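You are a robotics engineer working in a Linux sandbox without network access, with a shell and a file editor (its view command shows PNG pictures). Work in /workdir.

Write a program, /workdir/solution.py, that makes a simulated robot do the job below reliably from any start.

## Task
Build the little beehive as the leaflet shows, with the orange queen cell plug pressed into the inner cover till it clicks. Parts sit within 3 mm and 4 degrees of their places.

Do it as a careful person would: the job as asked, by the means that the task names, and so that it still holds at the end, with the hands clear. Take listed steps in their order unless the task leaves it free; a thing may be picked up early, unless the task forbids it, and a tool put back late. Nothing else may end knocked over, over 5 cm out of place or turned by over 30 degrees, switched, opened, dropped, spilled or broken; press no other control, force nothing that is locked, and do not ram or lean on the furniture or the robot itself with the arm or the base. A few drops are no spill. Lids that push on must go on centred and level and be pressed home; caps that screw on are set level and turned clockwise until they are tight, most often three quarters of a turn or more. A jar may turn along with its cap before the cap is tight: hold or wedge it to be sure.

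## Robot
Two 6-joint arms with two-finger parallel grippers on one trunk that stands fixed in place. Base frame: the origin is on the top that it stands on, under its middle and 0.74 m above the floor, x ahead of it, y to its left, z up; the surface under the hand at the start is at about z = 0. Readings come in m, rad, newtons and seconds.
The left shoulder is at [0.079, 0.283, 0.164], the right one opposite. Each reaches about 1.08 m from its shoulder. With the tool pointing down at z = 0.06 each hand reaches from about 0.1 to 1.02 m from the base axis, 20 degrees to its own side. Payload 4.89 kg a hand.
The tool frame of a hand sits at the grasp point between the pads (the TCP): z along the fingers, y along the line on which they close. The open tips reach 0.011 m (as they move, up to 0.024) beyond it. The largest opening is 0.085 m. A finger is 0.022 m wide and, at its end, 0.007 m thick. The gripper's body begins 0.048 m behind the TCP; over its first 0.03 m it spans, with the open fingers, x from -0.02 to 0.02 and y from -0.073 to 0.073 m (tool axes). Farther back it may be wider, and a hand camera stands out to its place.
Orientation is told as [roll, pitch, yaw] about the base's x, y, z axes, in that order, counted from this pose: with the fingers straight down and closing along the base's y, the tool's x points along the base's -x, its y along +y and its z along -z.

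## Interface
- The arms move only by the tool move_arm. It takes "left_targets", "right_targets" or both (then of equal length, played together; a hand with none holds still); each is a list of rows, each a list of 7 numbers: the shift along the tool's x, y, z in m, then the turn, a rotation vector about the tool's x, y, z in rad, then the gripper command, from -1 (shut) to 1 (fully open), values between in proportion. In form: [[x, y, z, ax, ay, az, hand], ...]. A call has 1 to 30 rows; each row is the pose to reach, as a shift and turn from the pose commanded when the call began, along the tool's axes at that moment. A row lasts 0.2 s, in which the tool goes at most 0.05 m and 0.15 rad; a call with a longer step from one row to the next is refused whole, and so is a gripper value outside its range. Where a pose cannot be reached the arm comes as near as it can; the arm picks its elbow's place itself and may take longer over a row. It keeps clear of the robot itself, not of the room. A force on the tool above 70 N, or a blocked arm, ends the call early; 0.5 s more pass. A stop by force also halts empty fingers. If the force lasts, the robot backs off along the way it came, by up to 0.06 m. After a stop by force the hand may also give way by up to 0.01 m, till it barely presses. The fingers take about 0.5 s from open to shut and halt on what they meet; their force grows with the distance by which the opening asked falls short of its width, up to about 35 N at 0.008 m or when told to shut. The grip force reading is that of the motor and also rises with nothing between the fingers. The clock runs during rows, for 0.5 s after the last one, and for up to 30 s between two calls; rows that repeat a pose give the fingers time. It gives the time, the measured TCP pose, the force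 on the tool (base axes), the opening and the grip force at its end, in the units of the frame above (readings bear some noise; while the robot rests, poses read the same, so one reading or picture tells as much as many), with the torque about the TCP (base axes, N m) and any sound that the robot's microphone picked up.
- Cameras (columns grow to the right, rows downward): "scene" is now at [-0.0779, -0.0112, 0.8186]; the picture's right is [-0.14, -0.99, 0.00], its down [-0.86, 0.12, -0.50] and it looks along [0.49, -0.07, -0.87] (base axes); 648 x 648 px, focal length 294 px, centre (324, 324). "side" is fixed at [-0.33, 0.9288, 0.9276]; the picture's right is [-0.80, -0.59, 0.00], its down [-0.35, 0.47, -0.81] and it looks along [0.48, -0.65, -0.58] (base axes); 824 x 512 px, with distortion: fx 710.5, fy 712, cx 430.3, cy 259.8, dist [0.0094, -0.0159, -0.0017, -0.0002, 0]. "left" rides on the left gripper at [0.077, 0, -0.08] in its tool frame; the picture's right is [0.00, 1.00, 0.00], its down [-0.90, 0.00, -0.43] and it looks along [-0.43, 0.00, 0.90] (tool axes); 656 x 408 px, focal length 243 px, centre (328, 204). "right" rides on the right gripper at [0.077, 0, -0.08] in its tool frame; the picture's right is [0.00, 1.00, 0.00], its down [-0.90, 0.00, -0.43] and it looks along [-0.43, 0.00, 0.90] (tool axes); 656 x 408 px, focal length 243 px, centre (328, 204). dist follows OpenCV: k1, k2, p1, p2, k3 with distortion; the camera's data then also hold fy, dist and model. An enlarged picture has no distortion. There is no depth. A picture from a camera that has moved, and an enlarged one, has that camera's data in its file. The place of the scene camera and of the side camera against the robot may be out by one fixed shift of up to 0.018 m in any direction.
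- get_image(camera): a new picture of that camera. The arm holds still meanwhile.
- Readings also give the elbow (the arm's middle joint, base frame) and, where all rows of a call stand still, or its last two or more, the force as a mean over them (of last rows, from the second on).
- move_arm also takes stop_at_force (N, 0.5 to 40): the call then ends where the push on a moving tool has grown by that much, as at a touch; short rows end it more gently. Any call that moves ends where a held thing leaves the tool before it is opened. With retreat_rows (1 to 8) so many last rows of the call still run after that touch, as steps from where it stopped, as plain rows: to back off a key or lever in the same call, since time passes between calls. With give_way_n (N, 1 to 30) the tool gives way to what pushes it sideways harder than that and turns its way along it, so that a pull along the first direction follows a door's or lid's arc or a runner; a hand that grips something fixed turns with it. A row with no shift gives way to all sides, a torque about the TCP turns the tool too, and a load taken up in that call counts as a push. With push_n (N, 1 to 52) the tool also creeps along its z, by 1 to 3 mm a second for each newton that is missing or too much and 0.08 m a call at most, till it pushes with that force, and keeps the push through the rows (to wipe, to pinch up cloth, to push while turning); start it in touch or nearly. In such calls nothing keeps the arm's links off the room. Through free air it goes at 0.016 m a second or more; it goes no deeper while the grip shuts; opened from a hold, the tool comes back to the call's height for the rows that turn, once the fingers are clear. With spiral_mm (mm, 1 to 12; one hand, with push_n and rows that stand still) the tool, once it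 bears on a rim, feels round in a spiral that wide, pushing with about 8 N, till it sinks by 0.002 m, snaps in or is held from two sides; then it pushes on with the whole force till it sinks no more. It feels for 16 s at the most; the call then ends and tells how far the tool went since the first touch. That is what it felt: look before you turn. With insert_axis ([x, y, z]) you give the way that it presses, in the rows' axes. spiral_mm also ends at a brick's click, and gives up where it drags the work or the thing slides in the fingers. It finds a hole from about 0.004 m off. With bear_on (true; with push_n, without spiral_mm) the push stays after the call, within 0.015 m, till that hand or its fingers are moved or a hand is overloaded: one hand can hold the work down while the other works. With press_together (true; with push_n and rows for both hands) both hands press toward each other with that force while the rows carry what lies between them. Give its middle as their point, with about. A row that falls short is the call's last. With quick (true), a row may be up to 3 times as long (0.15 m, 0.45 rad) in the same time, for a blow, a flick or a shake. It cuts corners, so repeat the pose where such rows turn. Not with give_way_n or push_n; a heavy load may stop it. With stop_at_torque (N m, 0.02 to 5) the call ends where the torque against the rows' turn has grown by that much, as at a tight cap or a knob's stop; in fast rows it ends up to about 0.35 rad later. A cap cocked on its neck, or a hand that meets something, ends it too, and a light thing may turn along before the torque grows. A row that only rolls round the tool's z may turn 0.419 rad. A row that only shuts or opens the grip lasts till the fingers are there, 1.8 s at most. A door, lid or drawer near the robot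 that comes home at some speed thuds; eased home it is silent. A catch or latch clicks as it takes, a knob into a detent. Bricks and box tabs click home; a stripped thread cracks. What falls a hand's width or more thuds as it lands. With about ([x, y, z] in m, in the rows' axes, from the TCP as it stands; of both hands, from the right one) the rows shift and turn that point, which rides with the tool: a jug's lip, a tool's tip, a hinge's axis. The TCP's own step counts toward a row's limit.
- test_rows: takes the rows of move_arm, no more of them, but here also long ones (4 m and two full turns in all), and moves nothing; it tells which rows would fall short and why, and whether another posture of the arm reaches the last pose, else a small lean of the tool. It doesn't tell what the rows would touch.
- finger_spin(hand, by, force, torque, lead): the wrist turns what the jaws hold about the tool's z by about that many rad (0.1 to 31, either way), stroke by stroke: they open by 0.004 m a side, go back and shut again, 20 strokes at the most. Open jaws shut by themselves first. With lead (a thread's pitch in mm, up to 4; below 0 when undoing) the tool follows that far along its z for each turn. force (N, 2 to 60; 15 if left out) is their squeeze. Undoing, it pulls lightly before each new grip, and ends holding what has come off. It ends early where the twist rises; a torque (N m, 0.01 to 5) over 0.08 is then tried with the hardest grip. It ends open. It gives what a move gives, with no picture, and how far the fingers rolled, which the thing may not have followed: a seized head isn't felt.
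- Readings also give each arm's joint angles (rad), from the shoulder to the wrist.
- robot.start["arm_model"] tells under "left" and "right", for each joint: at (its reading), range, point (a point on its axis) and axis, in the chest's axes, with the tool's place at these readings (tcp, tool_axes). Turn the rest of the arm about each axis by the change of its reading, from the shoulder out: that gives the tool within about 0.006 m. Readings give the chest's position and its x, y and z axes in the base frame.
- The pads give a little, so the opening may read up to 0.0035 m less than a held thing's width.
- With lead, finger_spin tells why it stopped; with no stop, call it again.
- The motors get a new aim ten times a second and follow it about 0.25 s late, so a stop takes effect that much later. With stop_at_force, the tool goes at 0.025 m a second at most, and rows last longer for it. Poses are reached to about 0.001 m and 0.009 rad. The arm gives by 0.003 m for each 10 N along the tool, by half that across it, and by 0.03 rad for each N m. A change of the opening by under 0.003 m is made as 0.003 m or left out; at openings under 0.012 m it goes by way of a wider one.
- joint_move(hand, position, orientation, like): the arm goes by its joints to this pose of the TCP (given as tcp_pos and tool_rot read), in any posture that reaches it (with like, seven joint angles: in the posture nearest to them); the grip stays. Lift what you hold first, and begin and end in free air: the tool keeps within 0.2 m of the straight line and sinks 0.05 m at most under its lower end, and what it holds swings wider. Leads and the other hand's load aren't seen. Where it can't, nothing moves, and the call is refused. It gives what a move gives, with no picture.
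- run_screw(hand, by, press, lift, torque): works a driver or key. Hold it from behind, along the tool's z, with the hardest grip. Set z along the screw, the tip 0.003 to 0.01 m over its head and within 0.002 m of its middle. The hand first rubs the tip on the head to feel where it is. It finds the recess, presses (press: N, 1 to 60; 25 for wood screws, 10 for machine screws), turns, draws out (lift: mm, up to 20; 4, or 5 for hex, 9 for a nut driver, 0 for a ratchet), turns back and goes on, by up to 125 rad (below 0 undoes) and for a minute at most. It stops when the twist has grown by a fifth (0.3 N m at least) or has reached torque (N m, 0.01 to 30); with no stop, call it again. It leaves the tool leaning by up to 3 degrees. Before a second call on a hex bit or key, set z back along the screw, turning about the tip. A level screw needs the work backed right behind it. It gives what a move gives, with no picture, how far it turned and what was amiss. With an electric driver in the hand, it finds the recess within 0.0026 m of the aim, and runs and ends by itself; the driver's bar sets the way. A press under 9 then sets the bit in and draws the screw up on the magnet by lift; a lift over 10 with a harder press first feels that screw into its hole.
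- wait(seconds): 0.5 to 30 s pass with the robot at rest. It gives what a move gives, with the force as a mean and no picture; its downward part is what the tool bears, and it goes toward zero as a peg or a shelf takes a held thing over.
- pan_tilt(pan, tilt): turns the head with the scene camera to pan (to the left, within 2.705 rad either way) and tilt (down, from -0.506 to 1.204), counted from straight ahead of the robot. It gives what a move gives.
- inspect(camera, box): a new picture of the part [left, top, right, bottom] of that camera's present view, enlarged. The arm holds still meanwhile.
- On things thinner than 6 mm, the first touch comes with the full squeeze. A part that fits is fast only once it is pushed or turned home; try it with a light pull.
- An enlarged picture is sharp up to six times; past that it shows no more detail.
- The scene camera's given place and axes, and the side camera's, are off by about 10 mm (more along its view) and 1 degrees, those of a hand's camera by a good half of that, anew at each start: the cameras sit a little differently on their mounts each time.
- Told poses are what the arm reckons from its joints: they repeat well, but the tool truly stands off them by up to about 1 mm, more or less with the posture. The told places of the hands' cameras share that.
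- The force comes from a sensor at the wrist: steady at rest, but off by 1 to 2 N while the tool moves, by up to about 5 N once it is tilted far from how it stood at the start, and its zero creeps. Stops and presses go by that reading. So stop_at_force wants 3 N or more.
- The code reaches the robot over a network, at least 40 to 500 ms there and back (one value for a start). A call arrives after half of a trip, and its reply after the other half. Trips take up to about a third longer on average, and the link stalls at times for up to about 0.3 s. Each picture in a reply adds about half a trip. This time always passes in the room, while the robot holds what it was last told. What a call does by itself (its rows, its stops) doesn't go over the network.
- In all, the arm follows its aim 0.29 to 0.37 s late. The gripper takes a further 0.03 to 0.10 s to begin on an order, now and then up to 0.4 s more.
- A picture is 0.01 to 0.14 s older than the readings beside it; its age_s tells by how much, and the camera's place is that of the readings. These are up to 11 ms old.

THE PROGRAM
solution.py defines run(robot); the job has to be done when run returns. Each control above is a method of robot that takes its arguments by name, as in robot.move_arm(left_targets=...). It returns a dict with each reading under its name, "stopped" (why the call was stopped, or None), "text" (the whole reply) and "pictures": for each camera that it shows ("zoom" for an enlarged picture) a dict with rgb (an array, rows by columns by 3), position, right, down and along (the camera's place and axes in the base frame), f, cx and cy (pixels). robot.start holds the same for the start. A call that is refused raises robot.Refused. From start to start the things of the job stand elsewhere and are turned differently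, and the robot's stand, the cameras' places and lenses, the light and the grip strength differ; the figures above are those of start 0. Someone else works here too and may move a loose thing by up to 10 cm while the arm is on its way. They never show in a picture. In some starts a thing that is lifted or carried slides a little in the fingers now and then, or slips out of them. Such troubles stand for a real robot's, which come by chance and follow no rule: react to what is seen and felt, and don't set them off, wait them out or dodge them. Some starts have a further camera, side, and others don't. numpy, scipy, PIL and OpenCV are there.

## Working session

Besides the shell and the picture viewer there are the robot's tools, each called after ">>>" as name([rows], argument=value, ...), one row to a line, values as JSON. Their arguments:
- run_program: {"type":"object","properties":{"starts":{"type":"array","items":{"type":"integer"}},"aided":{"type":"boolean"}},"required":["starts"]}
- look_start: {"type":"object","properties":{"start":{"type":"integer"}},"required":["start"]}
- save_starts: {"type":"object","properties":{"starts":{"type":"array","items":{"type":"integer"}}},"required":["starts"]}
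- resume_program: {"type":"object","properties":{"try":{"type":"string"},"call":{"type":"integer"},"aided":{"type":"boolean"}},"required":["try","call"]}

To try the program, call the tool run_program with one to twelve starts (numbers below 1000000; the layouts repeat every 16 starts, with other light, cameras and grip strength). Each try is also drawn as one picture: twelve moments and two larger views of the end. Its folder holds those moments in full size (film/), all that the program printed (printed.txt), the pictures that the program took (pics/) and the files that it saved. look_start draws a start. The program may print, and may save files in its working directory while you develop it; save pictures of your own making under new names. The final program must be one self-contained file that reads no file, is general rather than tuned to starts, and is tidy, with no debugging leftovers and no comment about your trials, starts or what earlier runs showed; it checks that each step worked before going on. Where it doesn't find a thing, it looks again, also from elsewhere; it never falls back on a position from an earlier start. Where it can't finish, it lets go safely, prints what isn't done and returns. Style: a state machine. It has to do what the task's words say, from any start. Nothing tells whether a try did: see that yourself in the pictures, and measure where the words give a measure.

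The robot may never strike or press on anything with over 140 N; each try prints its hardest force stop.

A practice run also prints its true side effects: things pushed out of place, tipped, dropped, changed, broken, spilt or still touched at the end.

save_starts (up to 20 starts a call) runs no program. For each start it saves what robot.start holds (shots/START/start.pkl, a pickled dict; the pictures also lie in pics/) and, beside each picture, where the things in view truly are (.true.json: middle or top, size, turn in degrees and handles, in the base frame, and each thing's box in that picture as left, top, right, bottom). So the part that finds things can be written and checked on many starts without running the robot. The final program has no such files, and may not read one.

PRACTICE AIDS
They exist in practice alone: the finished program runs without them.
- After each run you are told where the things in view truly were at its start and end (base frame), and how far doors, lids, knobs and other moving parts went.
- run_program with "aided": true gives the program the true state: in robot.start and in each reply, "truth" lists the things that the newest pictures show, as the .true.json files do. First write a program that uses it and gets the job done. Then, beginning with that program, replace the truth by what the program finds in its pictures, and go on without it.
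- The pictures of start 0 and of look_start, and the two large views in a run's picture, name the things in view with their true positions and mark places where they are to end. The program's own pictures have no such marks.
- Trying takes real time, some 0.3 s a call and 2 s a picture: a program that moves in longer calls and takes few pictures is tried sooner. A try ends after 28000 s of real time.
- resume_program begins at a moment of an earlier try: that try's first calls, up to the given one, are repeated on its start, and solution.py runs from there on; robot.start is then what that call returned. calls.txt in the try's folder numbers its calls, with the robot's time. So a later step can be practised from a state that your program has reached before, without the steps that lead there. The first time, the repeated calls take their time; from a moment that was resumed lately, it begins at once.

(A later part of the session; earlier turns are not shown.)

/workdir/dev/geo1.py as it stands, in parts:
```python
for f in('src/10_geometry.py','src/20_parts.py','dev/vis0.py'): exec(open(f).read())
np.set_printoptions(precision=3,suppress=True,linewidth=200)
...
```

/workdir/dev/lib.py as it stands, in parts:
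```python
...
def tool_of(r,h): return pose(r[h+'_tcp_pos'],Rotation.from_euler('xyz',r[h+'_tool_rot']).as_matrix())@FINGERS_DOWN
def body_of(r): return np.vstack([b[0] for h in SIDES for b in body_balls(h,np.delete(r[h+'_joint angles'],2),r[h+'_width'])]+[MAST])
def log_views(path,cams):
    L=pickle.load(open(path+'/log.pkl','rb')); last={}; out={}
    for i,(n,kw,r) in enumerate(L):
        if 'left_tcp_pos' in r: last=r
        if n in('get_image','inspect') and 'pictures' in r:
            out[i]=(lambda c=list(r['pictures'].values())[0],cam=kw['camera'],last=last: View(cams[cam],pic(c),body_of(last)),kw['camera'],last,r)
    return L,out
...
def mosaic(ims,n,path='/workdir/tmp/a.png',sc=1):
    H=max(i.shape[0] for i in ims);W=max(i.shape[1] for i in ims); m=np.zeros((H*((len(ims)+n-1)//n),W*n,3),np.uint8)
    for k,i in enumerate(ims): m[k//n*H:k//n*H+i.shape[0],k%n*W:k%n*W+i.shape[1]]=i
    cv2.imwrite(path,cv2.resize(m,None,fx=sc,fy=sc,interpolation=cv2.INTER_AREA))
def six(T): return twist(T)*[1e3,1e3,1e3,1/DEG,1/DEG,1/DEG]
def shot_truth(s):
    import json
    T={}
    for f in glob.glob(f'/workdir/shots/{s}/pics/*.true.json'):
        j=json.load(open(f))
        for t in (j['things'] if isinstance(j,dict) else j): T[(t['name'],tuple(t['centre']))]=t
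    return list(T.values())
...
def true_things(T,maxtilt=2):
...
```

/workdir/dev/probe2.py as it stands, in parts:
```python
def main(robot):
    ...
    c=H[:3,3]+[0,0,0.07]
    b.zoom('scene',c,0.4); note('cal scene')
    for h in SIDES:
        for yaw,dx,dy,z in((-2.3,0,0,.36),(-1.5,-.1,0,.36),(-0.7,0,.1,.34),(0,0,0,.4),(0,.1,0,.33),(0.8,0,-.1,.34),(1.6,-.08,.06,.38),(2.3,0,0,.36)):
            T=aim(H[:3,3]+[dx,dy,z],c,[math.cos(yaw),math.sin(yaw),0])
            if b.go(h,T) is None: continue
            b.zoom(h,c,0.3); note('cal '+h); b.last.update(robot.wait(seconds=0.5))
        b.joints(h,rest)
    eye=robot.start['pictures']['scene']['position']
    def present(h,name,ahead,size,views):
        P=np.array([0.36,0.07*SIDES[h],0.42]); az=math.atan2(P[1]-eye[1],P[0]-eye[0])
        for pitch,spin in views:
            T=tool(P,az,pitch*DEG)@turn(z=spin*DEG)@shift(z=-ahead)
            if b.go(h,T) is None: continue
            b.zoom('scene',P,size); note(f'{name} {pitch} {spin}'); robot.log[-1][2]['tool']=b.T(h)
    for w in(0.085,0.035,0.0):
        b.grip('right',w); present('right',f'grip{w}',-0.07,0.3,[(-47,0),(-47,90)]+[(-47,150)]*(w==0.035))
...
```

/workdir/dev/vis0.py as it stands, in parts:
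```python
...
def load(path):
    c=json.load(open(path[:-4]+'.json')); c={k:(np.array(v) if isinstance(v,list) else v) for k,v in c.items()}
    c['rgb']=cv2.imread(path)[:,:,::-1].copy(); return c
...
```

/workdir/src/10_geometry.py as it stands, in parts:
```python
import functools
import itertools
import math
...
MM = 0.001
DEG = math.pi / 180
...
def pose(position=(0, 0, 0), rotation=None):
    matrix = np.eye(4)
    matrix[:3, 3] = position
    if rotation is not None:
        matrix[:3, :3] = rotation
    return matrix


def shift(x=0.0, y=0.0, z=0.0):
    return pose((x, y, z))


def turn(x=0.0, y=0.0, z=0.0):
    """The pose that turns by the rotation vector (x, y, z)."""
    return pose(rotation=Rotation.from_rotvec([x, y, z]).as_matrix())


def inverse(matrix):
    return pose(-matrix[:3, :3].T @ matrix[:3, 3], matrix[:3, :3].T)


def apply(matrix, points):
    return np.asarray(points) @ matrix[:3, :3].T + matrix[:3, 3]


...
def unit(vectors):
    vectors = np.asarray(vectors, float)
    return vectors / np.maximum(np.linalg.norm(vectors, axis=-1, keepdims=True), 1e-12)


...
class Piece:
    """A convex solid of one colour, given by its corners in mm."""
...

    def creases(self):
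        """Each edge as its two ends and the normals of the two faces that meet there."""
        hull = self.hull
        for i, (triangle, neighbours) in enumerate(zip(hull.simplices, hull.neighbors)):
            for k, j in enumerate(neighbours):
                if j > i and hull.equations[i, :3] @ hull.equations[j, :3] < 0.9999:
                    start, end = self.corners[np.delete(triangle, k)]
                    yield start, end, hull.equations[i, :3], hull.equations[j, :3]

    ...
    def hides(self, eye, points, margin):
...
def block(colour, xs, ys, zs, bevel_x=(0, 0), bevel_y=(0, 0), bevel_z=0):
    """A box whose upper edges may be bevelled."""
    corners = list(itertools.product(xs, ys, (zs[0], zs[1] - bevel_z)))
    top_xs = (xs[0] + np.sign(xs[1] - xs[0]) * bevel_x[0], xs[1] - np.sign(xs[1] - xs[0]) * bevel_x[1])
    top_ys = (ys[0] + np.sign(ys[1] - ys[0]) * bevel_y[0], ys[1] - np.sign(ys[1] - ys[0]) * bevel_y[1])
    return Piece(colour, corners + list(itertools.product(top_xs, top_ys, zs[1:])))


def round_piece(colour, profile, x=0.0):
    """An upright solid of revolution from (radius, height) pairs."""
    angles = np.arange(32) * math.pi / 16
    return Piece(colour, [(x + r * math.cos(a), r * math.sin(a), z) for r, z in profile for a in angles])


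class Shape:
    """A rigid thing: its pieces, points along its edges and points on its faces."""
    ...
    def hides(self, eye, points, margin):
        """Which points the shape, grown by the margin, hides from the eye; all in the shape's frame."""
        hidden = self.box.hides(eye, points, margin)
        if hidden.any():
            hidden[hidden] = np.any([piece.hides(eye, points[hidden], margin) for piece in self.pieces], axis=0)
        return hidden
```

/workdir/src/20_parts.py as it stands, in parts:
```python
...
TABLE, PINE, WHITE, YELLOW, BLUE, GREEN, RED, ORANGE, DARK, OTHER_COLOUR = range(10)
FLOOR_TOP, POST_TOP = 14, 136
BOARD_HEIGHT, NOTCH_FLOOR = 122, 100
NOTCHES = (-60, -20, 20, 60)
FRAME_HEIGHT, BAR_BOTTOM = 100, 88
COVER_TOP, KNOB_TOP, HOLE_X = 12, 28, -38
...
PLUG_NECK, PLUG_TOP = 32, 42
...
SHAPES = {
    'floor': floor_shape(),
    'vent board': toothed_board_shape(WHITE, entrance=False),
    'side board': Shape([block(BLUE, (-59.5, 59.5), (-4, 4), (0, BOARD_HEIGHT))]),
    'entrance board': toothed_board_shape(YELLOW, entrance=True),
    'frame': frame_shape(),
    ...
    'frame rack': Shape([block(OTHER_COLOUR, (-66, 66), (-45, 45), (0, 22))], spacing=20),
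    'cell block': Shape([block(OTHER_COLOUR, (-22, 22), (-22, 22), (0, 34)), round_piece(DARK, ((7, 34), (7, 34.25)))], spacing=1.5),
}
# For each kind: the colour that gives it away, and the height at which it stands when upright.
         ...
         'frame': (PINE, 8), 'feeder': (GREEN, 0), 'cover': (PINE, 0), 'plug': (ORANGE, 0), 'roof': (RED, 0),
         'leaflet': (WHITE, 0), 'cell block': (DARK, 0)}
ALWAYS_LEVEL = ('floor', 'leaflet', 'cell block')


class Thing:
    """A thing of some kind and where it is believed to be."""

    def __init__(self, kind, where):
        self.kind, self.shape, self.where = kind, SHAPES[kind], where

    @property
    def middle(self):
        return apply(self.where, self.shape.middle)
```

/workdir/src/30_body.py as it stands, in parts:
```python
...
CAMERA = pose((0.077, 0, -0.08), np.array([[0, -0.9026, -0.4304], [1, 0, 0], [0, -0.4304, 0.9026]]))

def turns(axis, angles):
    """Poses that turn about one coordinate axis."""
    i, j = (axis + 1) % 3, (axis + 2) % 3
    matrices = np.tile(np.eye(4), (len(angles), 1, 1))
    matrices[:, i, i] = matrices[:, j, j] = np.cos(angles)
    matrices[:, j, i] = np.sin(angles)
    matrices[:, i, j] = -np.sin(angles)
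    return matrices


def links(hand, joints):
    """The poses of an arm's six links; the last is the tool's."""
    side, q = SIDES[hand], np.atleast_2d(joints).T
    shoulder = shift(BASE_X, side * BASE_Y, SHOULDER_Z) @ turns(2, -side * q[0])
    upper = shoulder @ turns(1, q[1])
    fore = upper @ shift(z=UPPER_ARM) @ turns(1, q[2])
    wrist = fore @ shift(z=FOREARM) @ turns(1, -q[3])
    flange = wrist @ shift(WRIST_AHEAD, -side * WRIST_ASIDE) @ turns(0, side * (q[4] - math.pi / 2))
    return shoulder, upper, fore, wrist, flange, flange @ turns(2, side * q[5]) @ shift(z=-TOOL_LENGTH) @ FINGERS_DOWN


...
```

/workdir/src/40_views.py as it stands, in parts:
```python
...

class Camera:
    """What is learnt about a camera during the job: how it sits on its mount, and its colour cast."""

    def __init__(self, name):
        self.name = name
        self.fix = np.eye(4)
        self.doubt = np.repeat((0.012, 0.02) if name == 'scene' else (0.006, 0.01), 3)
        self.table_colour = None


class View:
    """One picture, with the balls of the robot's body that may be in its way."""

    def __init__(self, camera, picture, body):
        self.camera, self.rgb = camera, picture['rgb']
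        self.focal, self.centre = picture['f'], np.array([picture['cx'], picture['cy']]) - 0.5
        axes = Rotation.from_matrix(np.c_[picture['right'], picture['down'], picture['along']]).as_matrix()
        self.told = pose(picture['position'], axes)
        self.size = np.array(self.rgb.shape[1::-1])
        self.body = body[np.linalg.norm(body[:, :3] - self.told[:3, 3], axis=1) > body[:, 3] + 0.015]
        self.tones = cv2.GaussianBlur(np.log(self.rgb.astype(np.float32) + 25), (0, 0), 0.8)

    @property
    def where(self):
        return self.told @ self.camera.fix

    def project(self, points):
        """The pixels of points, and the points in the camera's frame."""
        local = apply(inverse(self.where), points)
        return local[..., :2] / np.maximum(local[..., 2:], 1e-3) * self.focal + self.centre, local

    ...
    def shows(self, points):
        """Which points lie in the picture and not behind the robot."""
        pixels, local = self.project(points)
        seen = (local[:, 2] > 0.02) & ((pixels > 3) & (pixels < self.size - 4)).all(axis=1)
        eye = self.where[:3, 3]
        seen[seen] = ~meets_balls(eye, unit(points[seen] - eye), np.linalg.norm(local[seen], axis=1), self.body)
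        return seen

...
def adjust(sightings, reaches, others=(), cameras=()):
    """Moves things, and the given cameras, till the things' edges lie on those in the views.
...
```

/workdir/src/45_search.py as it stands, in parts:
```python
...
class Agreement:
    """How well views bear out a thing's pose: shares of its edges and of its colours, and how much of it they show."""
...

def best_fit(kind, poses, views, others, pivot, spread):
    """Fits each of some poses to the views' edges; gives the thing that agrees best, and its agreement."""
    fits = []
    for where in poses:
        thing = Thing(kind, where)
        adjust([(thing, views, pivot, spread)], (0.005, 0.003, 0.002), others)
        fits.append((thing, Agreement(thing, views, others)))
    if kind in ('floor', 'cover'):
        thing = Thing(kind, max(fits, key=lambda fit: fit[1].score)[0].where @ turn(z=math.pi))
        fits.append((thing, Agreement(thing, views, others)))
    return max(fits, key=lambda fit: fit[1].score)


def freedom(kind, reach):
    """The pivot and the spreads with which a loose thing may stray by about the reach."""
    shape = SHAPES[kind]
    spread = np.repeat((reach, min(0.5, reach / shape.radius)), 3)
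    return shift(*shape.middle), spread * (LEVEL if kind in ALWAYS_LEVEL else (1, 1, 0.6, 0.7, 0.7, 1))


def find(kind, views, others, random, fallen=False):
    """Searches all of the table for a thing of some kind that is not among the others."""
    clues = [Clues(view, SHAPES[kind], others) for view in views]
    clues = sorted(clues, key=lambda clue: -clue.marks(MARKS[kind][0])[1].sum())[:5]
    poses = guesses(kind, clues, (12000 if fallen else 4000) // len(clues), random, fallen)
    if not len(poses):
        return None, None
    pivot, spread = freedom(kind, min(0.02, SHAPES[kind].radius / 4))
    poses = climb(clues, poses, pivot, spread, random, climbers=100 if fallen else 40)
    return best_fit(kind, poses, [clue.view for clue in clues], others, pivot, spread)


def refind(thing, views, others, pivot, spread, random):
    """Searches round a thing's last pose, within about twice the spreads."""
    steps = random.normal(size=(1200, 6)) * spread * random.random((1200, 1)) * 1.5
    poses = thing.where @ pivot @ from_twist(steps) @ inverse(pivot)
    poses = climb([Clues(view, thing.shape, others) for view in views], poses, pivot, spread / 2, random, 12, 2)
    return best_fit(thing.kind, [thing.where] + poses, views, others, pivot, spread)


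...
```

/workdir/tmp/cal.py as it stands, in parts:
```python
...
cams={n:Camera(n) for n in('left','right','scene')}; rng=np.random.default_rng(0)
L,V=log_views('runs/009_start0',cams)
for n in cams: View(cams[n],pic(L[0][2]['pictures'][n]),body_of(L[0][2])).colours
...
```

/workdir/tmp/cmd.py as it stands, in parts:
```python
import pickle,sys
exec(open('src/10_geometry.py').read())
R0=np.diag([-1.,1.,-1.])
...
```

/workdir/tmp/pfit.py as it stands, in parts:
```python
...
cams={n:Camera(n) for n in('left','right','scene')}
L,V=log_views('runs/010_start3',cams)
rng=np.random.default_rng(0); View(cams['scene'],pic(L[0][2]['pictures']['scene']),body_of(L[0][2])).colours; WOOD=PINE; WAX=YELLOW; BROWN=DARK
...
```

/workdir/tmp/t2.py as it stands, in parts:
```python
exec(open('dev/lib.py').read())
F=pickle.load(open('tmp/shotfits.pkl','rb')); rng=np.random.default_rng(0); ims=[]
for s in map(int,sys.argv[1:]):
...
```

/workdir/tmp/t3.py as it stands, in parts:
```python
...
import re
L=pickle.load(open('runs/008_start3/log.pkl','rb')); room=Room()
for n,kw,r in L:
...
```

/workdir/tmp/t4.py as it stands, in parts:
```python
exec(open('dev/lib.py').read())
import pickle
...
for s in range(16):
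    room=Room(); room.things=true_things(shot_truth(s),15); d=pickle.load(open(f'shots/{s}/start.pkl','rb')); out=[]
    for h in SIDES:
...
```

```bash
cd /workdir; cat > tmp/t5.py <<'E'
exec(open('dev/lib.py').read())
seen=set()
for d in ['runs/009_start0','runs/010_start3','runs/008_start3']:
    L=pickle.load(open(d+'/log.pkl','rb')); last=None;k=0
    for i,(n,kw,r) in enumerate(L):
        if 'refused' in r: print(d,i,'REF',r['refused'][:200]); continue
        if r.get('heard') or r.get('stopped'):
            key=(str(r.get('heard')),str(r.get('stopped'))[:60])
            if key not in seen: seen.add(key); print(d,i,n,{a:b for a,b in kw.items() if 'targets' not in a},repr(r.get('heard')),'|',r.get('stopped'))
        if 'left_tcp_pos' in r: last=r
        if n in('get_image','inspect') and kw['camera']!='scene' and d.endswith('009_start0') and k<14 and kw['camera']!='side':
            c=list(r['pictures'].values())[0]; k+=1
            W=pose(c['position'],Rotation.from_matrix(np.c_[c['right'],c['down'],c['along']]).as_matrix())
            nxt=[x[2] for x in L[i:] if 'left_tcp_pos' in x[2]][0]
            print(i,n,L[i-1][0],L[i+1][0],six(inverse(tool_of(last,kw['camera'])@CAMERA)@W),six(inverse(tool_of(nxt,kw['camera'])@CAMERA)@W),c.get('age_s'))
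print(c.keys(), c['position'], c['right']); print({k:v for k,v in last.items() if k not in('truth','pictures')})
E
OMP_NUM_THREADS=1 python tmp/t5.py; grep -n -i "plug" -A14 dev/probe2.py | sed -n 1,70p
```

```text
5 inspect move_arm wait [-0.26  1.14 -0.31  0.14  0.1   0.13] [ 0.08  0.87 -0.45  0.02  0.    0.02] 0.031
8 inspect move_arm wait [-0.35  0.89 -0.74 -0.04 -0.03 -0.  ] [-0.42  0.87 -0.92 -0.    0.07 -0.06] 0.044
11 inspect move_arm wait [-1.14  0.21  0.06 -0.04  0.09  0.06] [-0.87  0.25 -0.07 -0.04 -0.02  0.01] 0.016
14 inspect move_arm wait [-0.13 -0.73 -0.55 -0.1  -0.21 -0.19] [-0.83 -0.52 -0.32  0.01  0.05 -0.07] 0.016
17 inspect move_arm wait [-0.91 -0.76 -0.11 -0.1   0.02  0.01] [-1.   -0.59 -0.28  0.01 -0.   -0.05] 0.015
20 inspect move_arm wait [-0.07 -0.62 -0.69 -0.03 -0.05 -0.04] [ 0.02 -0.67 -0.79 -0.03 -0.05 -0.04] 0.038
23 inspect move_arm wait [ 0.38 -1.45 -0.45 -0.04  0.04  0.11] [ 0.52 -0.85 -0.29  0.04 -0.07 -0.08] 0.029
26 inspect move_arm wait [ 1.26  0.09 -0.8   0.07 -0.08  0.04] [ 1.14 -0.06 -0.71  0.07 -0.03  0.01] 0.029
31 inspect move_arm wait [ 1.3  -0.56 -0.44  0.04  0.06 -0.06] [ 1.39 -0.73 -0.22  0.    0.01  0.02] 0.04
34 inspect move_arm wait [ 1.19  0.39 -0.58 -0.06  0.06  0.11] [ 1.15  0.3  -0.61 -0.02 -0.02 -0.01] 0.015
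37 inspect move_arm wait [ 1.29  0.45 -0.07  0.03 -0.03 -0.06] [ 0.89  0.54 -0.11 -0.08 -0.03 -0.06] 0.036
40 inspect move_arm wait [ 0.61  0.7  -0.33 -0.04 -0.05 -0.05] [ 0.81  0.72 -0.55 -0.04 -0.05 -0.05] 0.015
43 inspect move_arm wait [-0.19  1.37  0.15 -0.06  0.   -0.16] [-0.11  1.59  0.1   0.02 -0.04 -0.03] 0.02
46 inspect move_arm wait [-0.46  1.34  0.16  0.04 -0.02  0.1 ] [-0.5   1.42  0.16  0.03 -0.02 -0.02] 0.017
runs/009_start0 86 move_arm {'stop_at_force': 6} None | stopped in row 3 (left hand): the force on the tool changed by as much as was asked; the commanded pose now lies on the row's line, as far along as the tool got
runs/009_start0 118 move_arm {'stop_at_force': 6} None | stopped in row 4 (left hand): the force on the tool changed by as much as was asked; the commanded pose now lies on the row's line, as far along as the tool got
runs/009_start0 135 move_arm {'stop_at_force': 6} None | stopped in row 15 (left hand): the force on the tool changed by as much as was asked; the commanded pose now lies on the row's line, as far along as the tool got
runs/009_start0 159 move_arm {'stop_at_force': 6} None | stopped in row 3 (right hand): the force on the tool changed by as much as was asked; the commanded pose now lies on the row's line, as far along as the tool got
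runs/009_start0 169 move_arm {'stop_at_force': 6} None | stopped in row 15 (right hand): the force on the tool changed by as much as was asked; the commanded pose now lies on the row's line, as far along as the tool got
runs/009_start0 181 move_arm {'stop_at_force': 6} None | stopped in row 13 (right hand): the force on the tool changed by as much as was asked; the commanded pose now lies on the row's line, as far along as the tool got
runs/009_start0 204 move_arm {'stop_at_force': 6} None | stopped in row 6 (right hand): the force on the tool changed by as much as was asked; the commanded pose now lies on the row's line, as far along as the tool got
runs/009_start0 219 move_arm {} None | stopped in row 8 (right hand): the held thing left the tool; the commanded pose is now the measured one
runs/009_start0 246 move_arm {'stop_at_force': 6} None | stopped in row 2 (left hand): the force on the tool changed by as much as was asked; the commanded pose now lies on the row's line, as far along as the tool got
runs/009_start0 278 move_arm {'stop_at_force': 5} 'snap' | stopped in row 5 (right hand): the force on the tool changed by as much as was asked; the commanded pose now lies on the row's line, as far along as the tool got
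runs/009_start0 282 move_arm {'stop_at_force': 15} None | stopped in row 8 (right hand): the force on the tool changed by as much as was asked; the commanded pose now lies on the row's line, as far along as the tool got
runs/009_start0 284 move_arm {'stop_at_force': 22} None | stopped in row 12 (right hand): the force on the tool changed by as much as was asked; the commanded pose now lies on the row's line, as far along as the tool got
runs/010_start3 79 move_arm {'stop_at_force': 6} None | stopped in row 1 (left hand): the force on the tool changed by as much as was asked; the commanded pose now lies on the row's line, as far along as the tool got
runs/008_start3 191 move_arm {} None | stopped in row 2 (right hand): the force on the tool passed its limit at 79 N (the readings are from after the stop); the commanded pose is now the measured one
dict_keys(['position', 'right', 'down', 'along', 'f', 'cx', 'cy', 'age_s', 'rgb']) [0.35 0.01 0.36] [-0.95  0.3  -0.09]
{'stopped': None, 'text': "time_s: 299.2\nleft_tcp_pos: [0.343, 0.259, 0.4551]\nleft_tool_rot: [-0.007, 0.0, -0.103]\nleft_contact_force: [0.6, -1.2, -0.4]\nleft_ft_torque: [0.18, 0.12, -0.01]\nleft_width: 0.0119\nleft_finger_force: 0.2\nleft_joint angles: [0.087, -0.41, 0.0, 1.606, 1.197, 1.564, -0.014]\nleft_elbow: [-0.109, 0.4277, 0.5539]\nright_tcp_pos: [0.3516, -0.2554, 0.4529]\nright_tool_rot: [-0.007, 0.007, 0.08]\nright_contact_force: [-0.1, 0.6, 0.4]\nright_ft_torque: [-0.09, 0.0, 0.01]\nright_width: 0.0343\nright_finger_force: 0.0\nright_joint angles: [0.106, -0.38, 0.0, 1.595, 1.206, 1.578, 0.026]\nright_elbow: [-0.0982, -0.43, 0.5589]\nleft joints allow a turn about the tool's z of: [2.967, -2.967]\nchest position: [0.0001, -0.0002, 0.1639]\nchest axes: [[1.0, 0.0001, 0.0], [-0.0001, 1.0, 0.0], [0.0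, 0.0, 1.0]]\nhead pan, tilt: [0.037, 1.121]\nstops so far: 1, the hardest at 79 N", 'time_s': 299.2, 'left_tcp_pos': [0.343, 0.259, 0.4551], 'left_tool_rot': [-0.007, 0.0, -0.103], 'left_contact_force': [0.6, -1.2, -0.4], 'left_ft_torque': [0.18, 0.12, -0.01], 'left_width': 0.0119, 'left_finger_force': 0.2, 'left_joint angles': [0.087, -0.41, 0.0, 1.606, 1.197, 1.564, -0.014], 'left_elbow': [-0.109, 0.4277, 0.5539], 'right_tcp_pos': [0.3516, -0.2554, 0.4529], 'right_tool_rot': [-0.007, 0.007, 0.08], 'right_contact_force': [-0.1, 0.6, 0.4], 'right_ft_torque': [-0.09, 0.0, 0.01], 'right_width': 0.0343, 'right_finger_force': 0.0, 'right_joint angles': [0.106, -0.38, 0.0, 1.595, 1.206, 1.578, 0.026], 'right_elbow': [-0.0982, -0.43, 0.5589], "left joints allow a turn about the tool's z of": [2.967, -2.967], 'chest position': [0.0001, -0.0002, 0.1639], 'chest axes': [[1.0, 0.0001, 0.0], [-0.0001, 1.0, 0.0], [0.0, 0.0, 1.0]], 'head pan, tilt': [0.037, 1.121], 'stops so far': '1, the hardest at 79 N'}
57:    b.go(h,shift(z=0.2)@T@shift(z=-0.06),0.04); b.line(h,T@shift(z=-0.06)); b.zoom(h,head,0.1); note('plug pre'); b.line(h,T,stop_at_force=6); b.grip(h,0); say(h,'plug'); b.line(h,shift(z=0.3)@T); b.zoom(h,apply(b.T(h),[0,0,0.03]),0.09); note('plug held')
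58:    present(h,'plug',0.03,0.19,[(-47,90),(-47,-90)])
59-    T=tool(hole+[0,0,0.005],math.pi)@inverse(G); print(joints_for(h,T))
60-    if np.isnan(joints_for(h,T)).any(): T=tool(hole+[0,0,0.005],math.pi-0.6)@inverse(G)
61:    b.go(h,shift(z=0.1)@T); b.line(h,shift(z=0.04)@T); b.zoom(h,hole,0.1); note('plug over'); b.zoom('scene',hole,0.25); note('plug over'); print(b.find('queen cell plug'))
62:    b.line(h,T,step=0.005,stop_at_force=4); say(h,'in %.1f'%((b.T(h)[2,3]-T[2,3])*1e3)); print(b.find('queen cell plug')); b.zoom(h,hole,0.1); note('plug in')
63:    b.grip(h,0.04); b.line(h,b.C[h]@shift(z=-0.08)); b.zoom(h,hole,0.1); note('plug left'); print(b.find('queen cell plug'))
64-    T=tool(hole+[0,0,0.024+0.035]); b.go(h,shift(z=0.05)@T,0); b.line(h,T)
65-    for f in(5,10,15,22,30):
66:        b.line(h,shift(z=-0.035)@T,step=0.002,stop_at_force=f); say(h,'press %d'%f); print(b.find('queen cell plug')); b.line(h,shift(z=0.006)@b.C[h])
67:    b.line(h,shift(z=0.1)@T,0.05); b.zoom(h,hole,0.1); note('plug home'); b.joints(h,rest); b.zoom('scene',hole,0.25); note('plug home')
68-    G,_,_=pick('right','hive roof',None,0.068,0.018,0.045,0); put('right','roof',G,(0,0),0,0.125,0.04); b.joints(h,rest); b.zoom('scene',c+[0,0,0.05],0.35); note('done')
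```

```bash
cd /workdir; cat > tmp/t6.py <<'E'
exec(open('dev/lib.py').read())
F=pickle.load(open('tmp/shotfits.pkl','rb')); ims=[]
for s in range(16):
    d=pickle.load(open(f'shots/{s}/start.pkl','rb')); T=shot_truth(s)
    t=[t for t in true_things(T,30) if t.kind=='leaflet'][0]
    u,w=np.meshgrid(np.linspace(-.21,.21,420),np.linspace(1,0,300))
    P=np.c_[u.ravel(),-.096+.152*w.ravel(),.263*w.ravel()]
    best=np.zeros(len(P)); out=np.zeros((len(P),3),np.uint8)
    for n in('scene','left','right'):
        c=Camera(n); c.fix=F[s,n][0]; v=View(c,d['pictures'][n],body_of(d))
        W=apply(t.where,P); px,loc=v.project(W); ok=v.shows(W)
        q=ok*v.focal/loc[:,2]*np.abs(unit(W-v.where[:3,3])@(t.where[:3,:3]@[0,-.866,.5]))**.5
        im=cv2.remap(v.rgb,px.reshape(300,420,2).astype(np.float32),None,cv2.INTER_CUBIC).reshape(-1,3)
        m=q>best; out[m]=im[m]; best=np.maximum(best,q)
    im=out.reshape(300,420,3)[:,:,::-1].copy(); cv2.putText(im,str(s),(380,25),0,.7,(0,0,255),2); ims.append(im)
mosaic(ims,4)
E
OMP_NUM_THREADS=1 python tmp/t6.py
```

```text
(no output)
```

View /workdir/tmp/a.png

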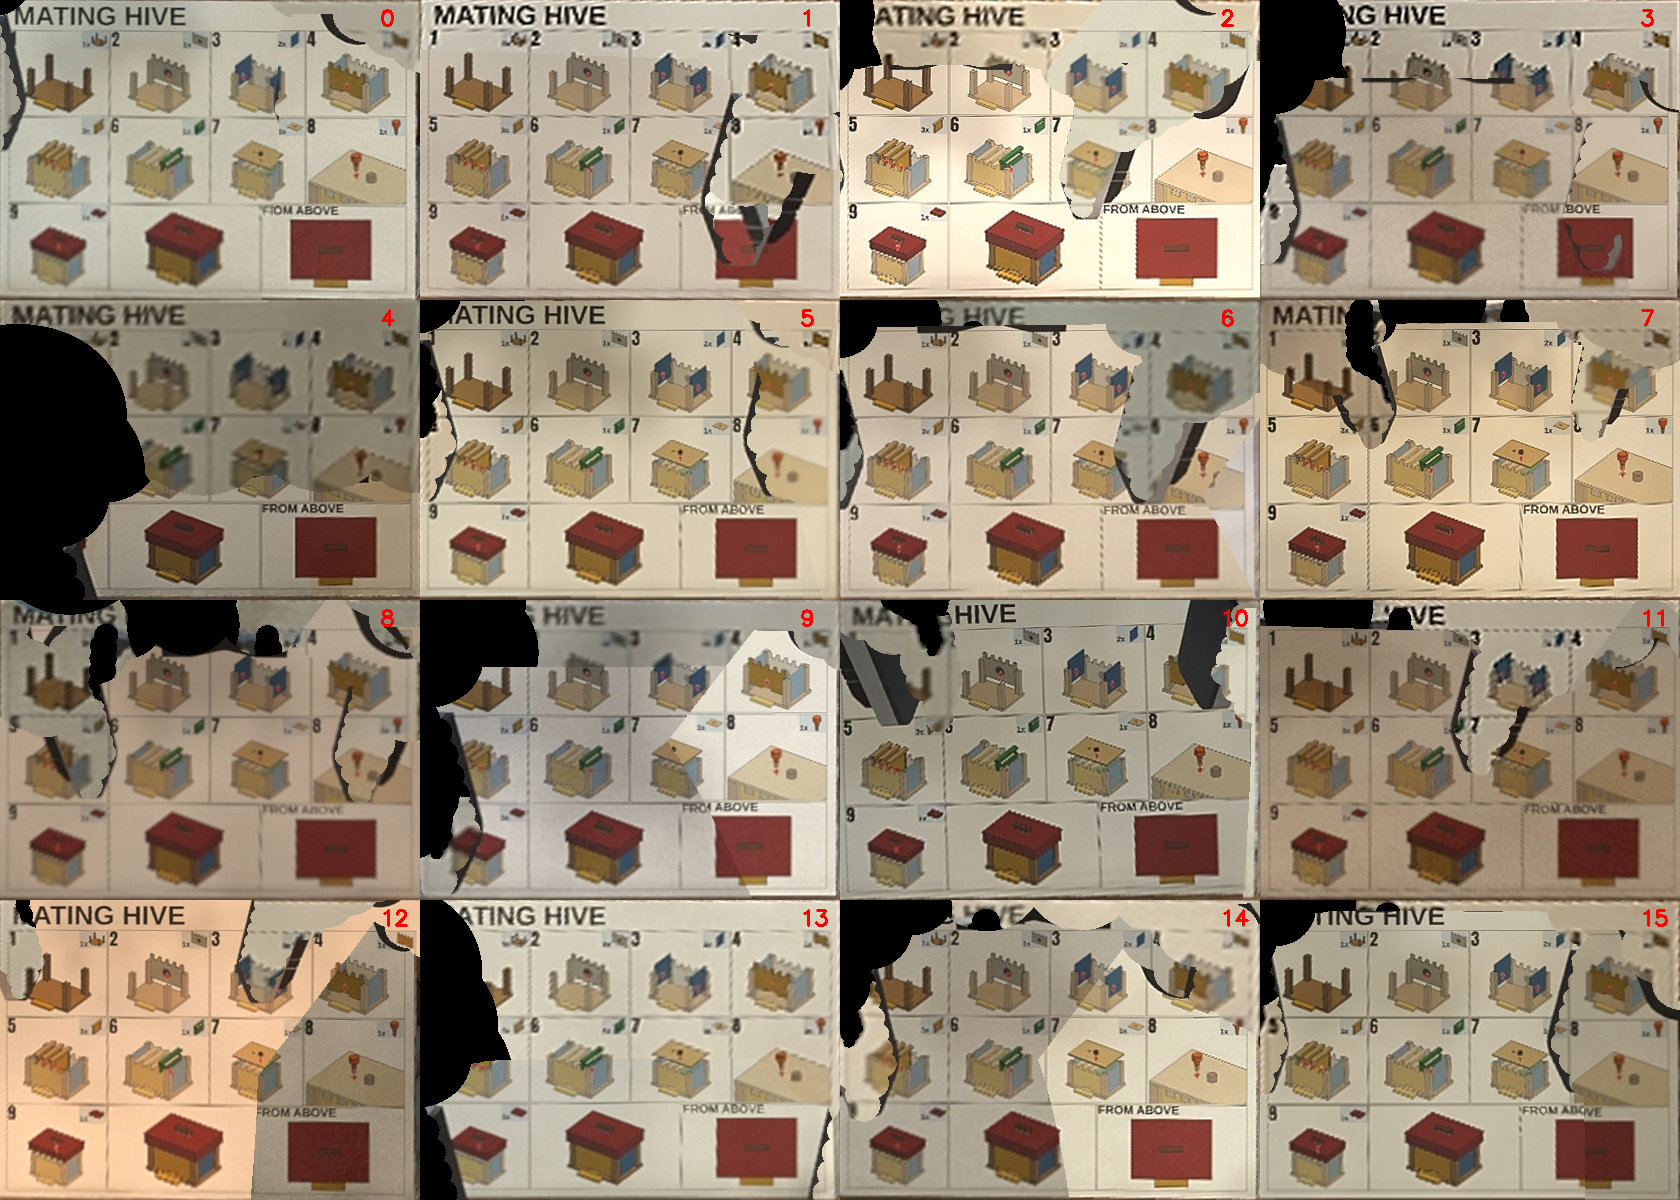

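```bash
cd /workdir; cp -r src tmp/src_v0; python - <<'E'
import re
def sub(path,old,new):
    s=open(path).read(); assert s.count(old)==1,(path,old,s.count(old)); open(path,'w').write(s.replace(old,new))
# ---- geometry
sub('src/10_geometry.py','import functools\n','import collections\nimport functools\n')
sub('src/10_geometry.py','''    def creases(self):''','''    def placed(self, where):
        return Piece(self.colour, apply(where, self.corners) / MM)

    def creases(self):''')
# ---- parts
s=open('src/20_parts.py').read(); s=s[:s.index('class Thing:')]
s=s.replace("    'cell block': Shape([block(OTHER_COLOUR, (-22, 22), (-22, 22), (0, 34)), round_piece(DARK, ((7, 34), (7, 34.25)))], spacing=1.5),\n","")
s=s.replace(", 'cell block': (DARK, 0)}","}").replace("('floor', 'leaflet', 'cell block')","('floor', 'leaflet')")
s+='''class Thing:
    """A thing of some kind and where it is believed to be."""

    def __init__(self, kind, where, shape=None):
        self.kind, self.where, self.shape = kind, where, shape or SHAPES[kind]

    def at(self, where):
        return Thing(self.kind, where, self.shape)

    @property
    def middle(self):
        return apply(self.where, self.shape.middle)

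    @property
    def corners(self):
        return apply(self.where, self.shape.box.corners)

    @property
    def bottom(self):
        return apply(self.where, self.shape.corners)[:, 2].min()


class Step:
    """A step of the leaflet: a part, its place in the hive, and the turns about its upright that look the same."""

    def __init__(self, name, kind, x, y, z, yaw=0, symmetry=2):
        self.name, self.kind, self.seat = name, kind, shift(x * MM, y * MM, z * MM) @ turn(z=yaw * DEG)
        self.variants = self.seat @ turns(2, np.arange(symmetry) * 2 * math.pi / symmetry)


FRAME_SEAT, COVER_SEAT = FLOOR_TOP + NOTCH_FLOOR - BAR_BOTTOM, POST_TOP - 6
STEPS = (
    Step('white vent board', 'vent board', 0, 67, FLOOR_TOP),
    Step('left blue side board', 'side board', -97, 0, FLOOR_TOP, yaw=90),
    Step('right blue side board', 'side board', 97, 0, FLOOR_TOP, yaw=90),
    Step('yellow entrance board', 'entrance board', 0, -67, FLOOR_TOP),
    Step('first wax frame', 'frame', NOTCHES[0], 0, FRAME_SEAT),
    Step('second wax frame', 'frame', NOTCHES[1], 0, FRAME_SEAT),
    Step('third wax frame', 'frame', NOTCHES[2], 0, FRAME_SEAT),
    Step('fondant feeder', 'feeder', NOTCHES[3], 0, FRAME_SEAT),
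    Step('inner cover', 'cover', 0, 0, COVER_SEAT, symmetry=1),
    Step('queen cell plug', 'plug', HOLE_X, 0, COVER_SEAT + COVER_TOP - PLUG_NECK, symmetry=24),
    Step('roof', 'roof', 0, 0, COVER_SEAT + COVER_TOP + 18 - 40),
)


def hive_shape(steps):
    """The floor with the parts of these steps in their places, without those that the cover hides."""
    covered = any(step.kind == 'cover' for step in steps)
    return Shape(SHAPES['floor'].pieces + [piece.placed(step.seat) for step in steps for piece in SHAPES[step.kind].pieces
                                           if not (covered and step.kind in ('frame', 'feeder'))])
'''
open('src/20_parts.py','w').write(s)
# move turns() to geometry
s=open('src/30_body.py').read(); i=s.index('def turns('); j=s.index('def links('); t=s[i:j]; open('src/30_body.py','w').write(s[:i]+s[j:])
sub('src/10_geometry.py','def inverse(',t.replace('Poses that turn','A batch of poses that turn')+'def inverse(')
# ---- views
s=open('src/40_views.py').read(); i=s.index('class Camera:'); j=s.index('    @property\n    def where')
s=s[:i]+'''class Camera:
    """What is learnt about a camera during the job: how it sits on its mount, and its colour cast."""

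    def __init__(self, name, first_picture):
        self.name, self.first_picture = name, first_picture
        self.fix = np.eye(4)
        self.doubt = np.repeat((0.012, 0.02) if name == 'scene' else (0.006, 0.01), 3)
        self.table_colour = None


def told_pose(picture):
    return pose(picture['position'], Rotation.from_matrix(np.c_[picture['right'], picture['down'], picture['along']]).as_matrix())


class View:
    """One picture, where it is told to be taken from, and the balls of the robot's body that may be in its way."""

    def __init__(self, camera, picture, told, body):
        self.camera, self.rgb, self.told = camera, picture['rgb'], told
        self.focal, self.centre = picture['f'], np.array([picture['cx'], picture['cy']]) - 0.5
        self.size = np.array(self.rgb.shape[1::-1])
        self.body = body[np.linalg.norm(body[:, :3] - told[:3, 3], axis=1) > body[:, 3] + 0.015]

    @functools.cached_property
    def tones(self):
        return cv2.GaussianBlur(np.log(self.rgb.astype(np.float32) + 25), (0, 0), 0.8)

'''+s[j:]
open('src/40_views.py','w').write(s)
# ---- search
s=open('src/45_search.py').read(); i=s.index('def best_fit('); j=s.index('def freedom(')
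s=s[:i]+'''def best_fit(thing, poses, views, others, pivot, spread):
    """Fits a thing to the views' edges from each of some poses; gives the fit that agrees best, and its agreement."""
    fits = [thing.at(where) for where in poses]
    for fit in fits:
        adjust([(fit, views, pivot, spread)], (0.005, 0.003, 0.002), others)
    return max(((fit, Agreement(fit, views, others)) for fit in fits), key=lambda pair: pair[1].score)


'''+s[j:]
s=s.replace("    return best_fit(kind, poses, [clue.view for clue in clues], others, pivot, spread)","""    if kind in ('floor', 'cover', 'frame', 'feeder', 'vent board', 'entrance board'):
        poses.append(poses[0] @ pivot @ (turn(z=math.pi) if kind in ('floor', 'cover') else turn(x=math.pi)) @ inverse(pivot))
    return best_fit(Thing(kind, None), poses, [clue.view for clue in clues], others, pivot, spread)""")
s=s.replace("best_fit(thing.kind, [thing.where]","best_fit(thing, [thing.where]")
open('src/45_search.py','w').write(s)
E
grep -n "roof\|plug" src/20_parts.py | head -20; OMP_NUM_THREADS=1 python - <<'E'
exec(open('/workdir/dev/lib.py').read())
for s in STEPS: print(s.name,six(s.seat))
t=time.time(); S=hive_shape(STEPS[:8]); print(time.time()-t,len(S.pieces),len(S.edge_points),len(S.face_points))
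E
```

```text
58:def roof_shape():
64:def plug_shape():
83:    'plug': plug_shape(),
84:    'roof': roof_shape(),
91:         'frame': (PINE, 8), 'feeder': (GREEN, 0), 'cover': (PINE, 0), 'plug': (ORANGE, 0), 'roof': (RED, 0),
137:    Step('queen cell plug', 'plug', HOLE_X, 0, COVER_SEAT + COVER_TOP - PLUG_NECK, symmetry=24),
138:    Step('roof', 'roof', 0, 0, COVER_SEAT + COVER_TOP + 18 - 40),
white vent board [ 0. 67. 14.  0.  0.  0.]
left blue side board [-97.   0.  14.   0.   0.  90.]
right blue side board [97.  0. 14.  0.  0. 90.]
yellow entrance board [  0. -67.  14.   0.   0.   0.]
first wax frame [-60.   0.  26.   0.   0.   0.]
second wax frame [-20.   0.  26.   0.   0.   0.]
third wax frame [20.  0. 26.  0.  0.  0.]
fondant feeder [60.  0. 26.  0.  0.  0.]
inner cover [  0.   0. 130.   0.   0.   0.]
queen cell plug [-38.   0. 110.   0.   0.   0.]
roof [  0.   0. 120.   0.   0.   0.]
0.4605066776275635 53 6984 18161
```

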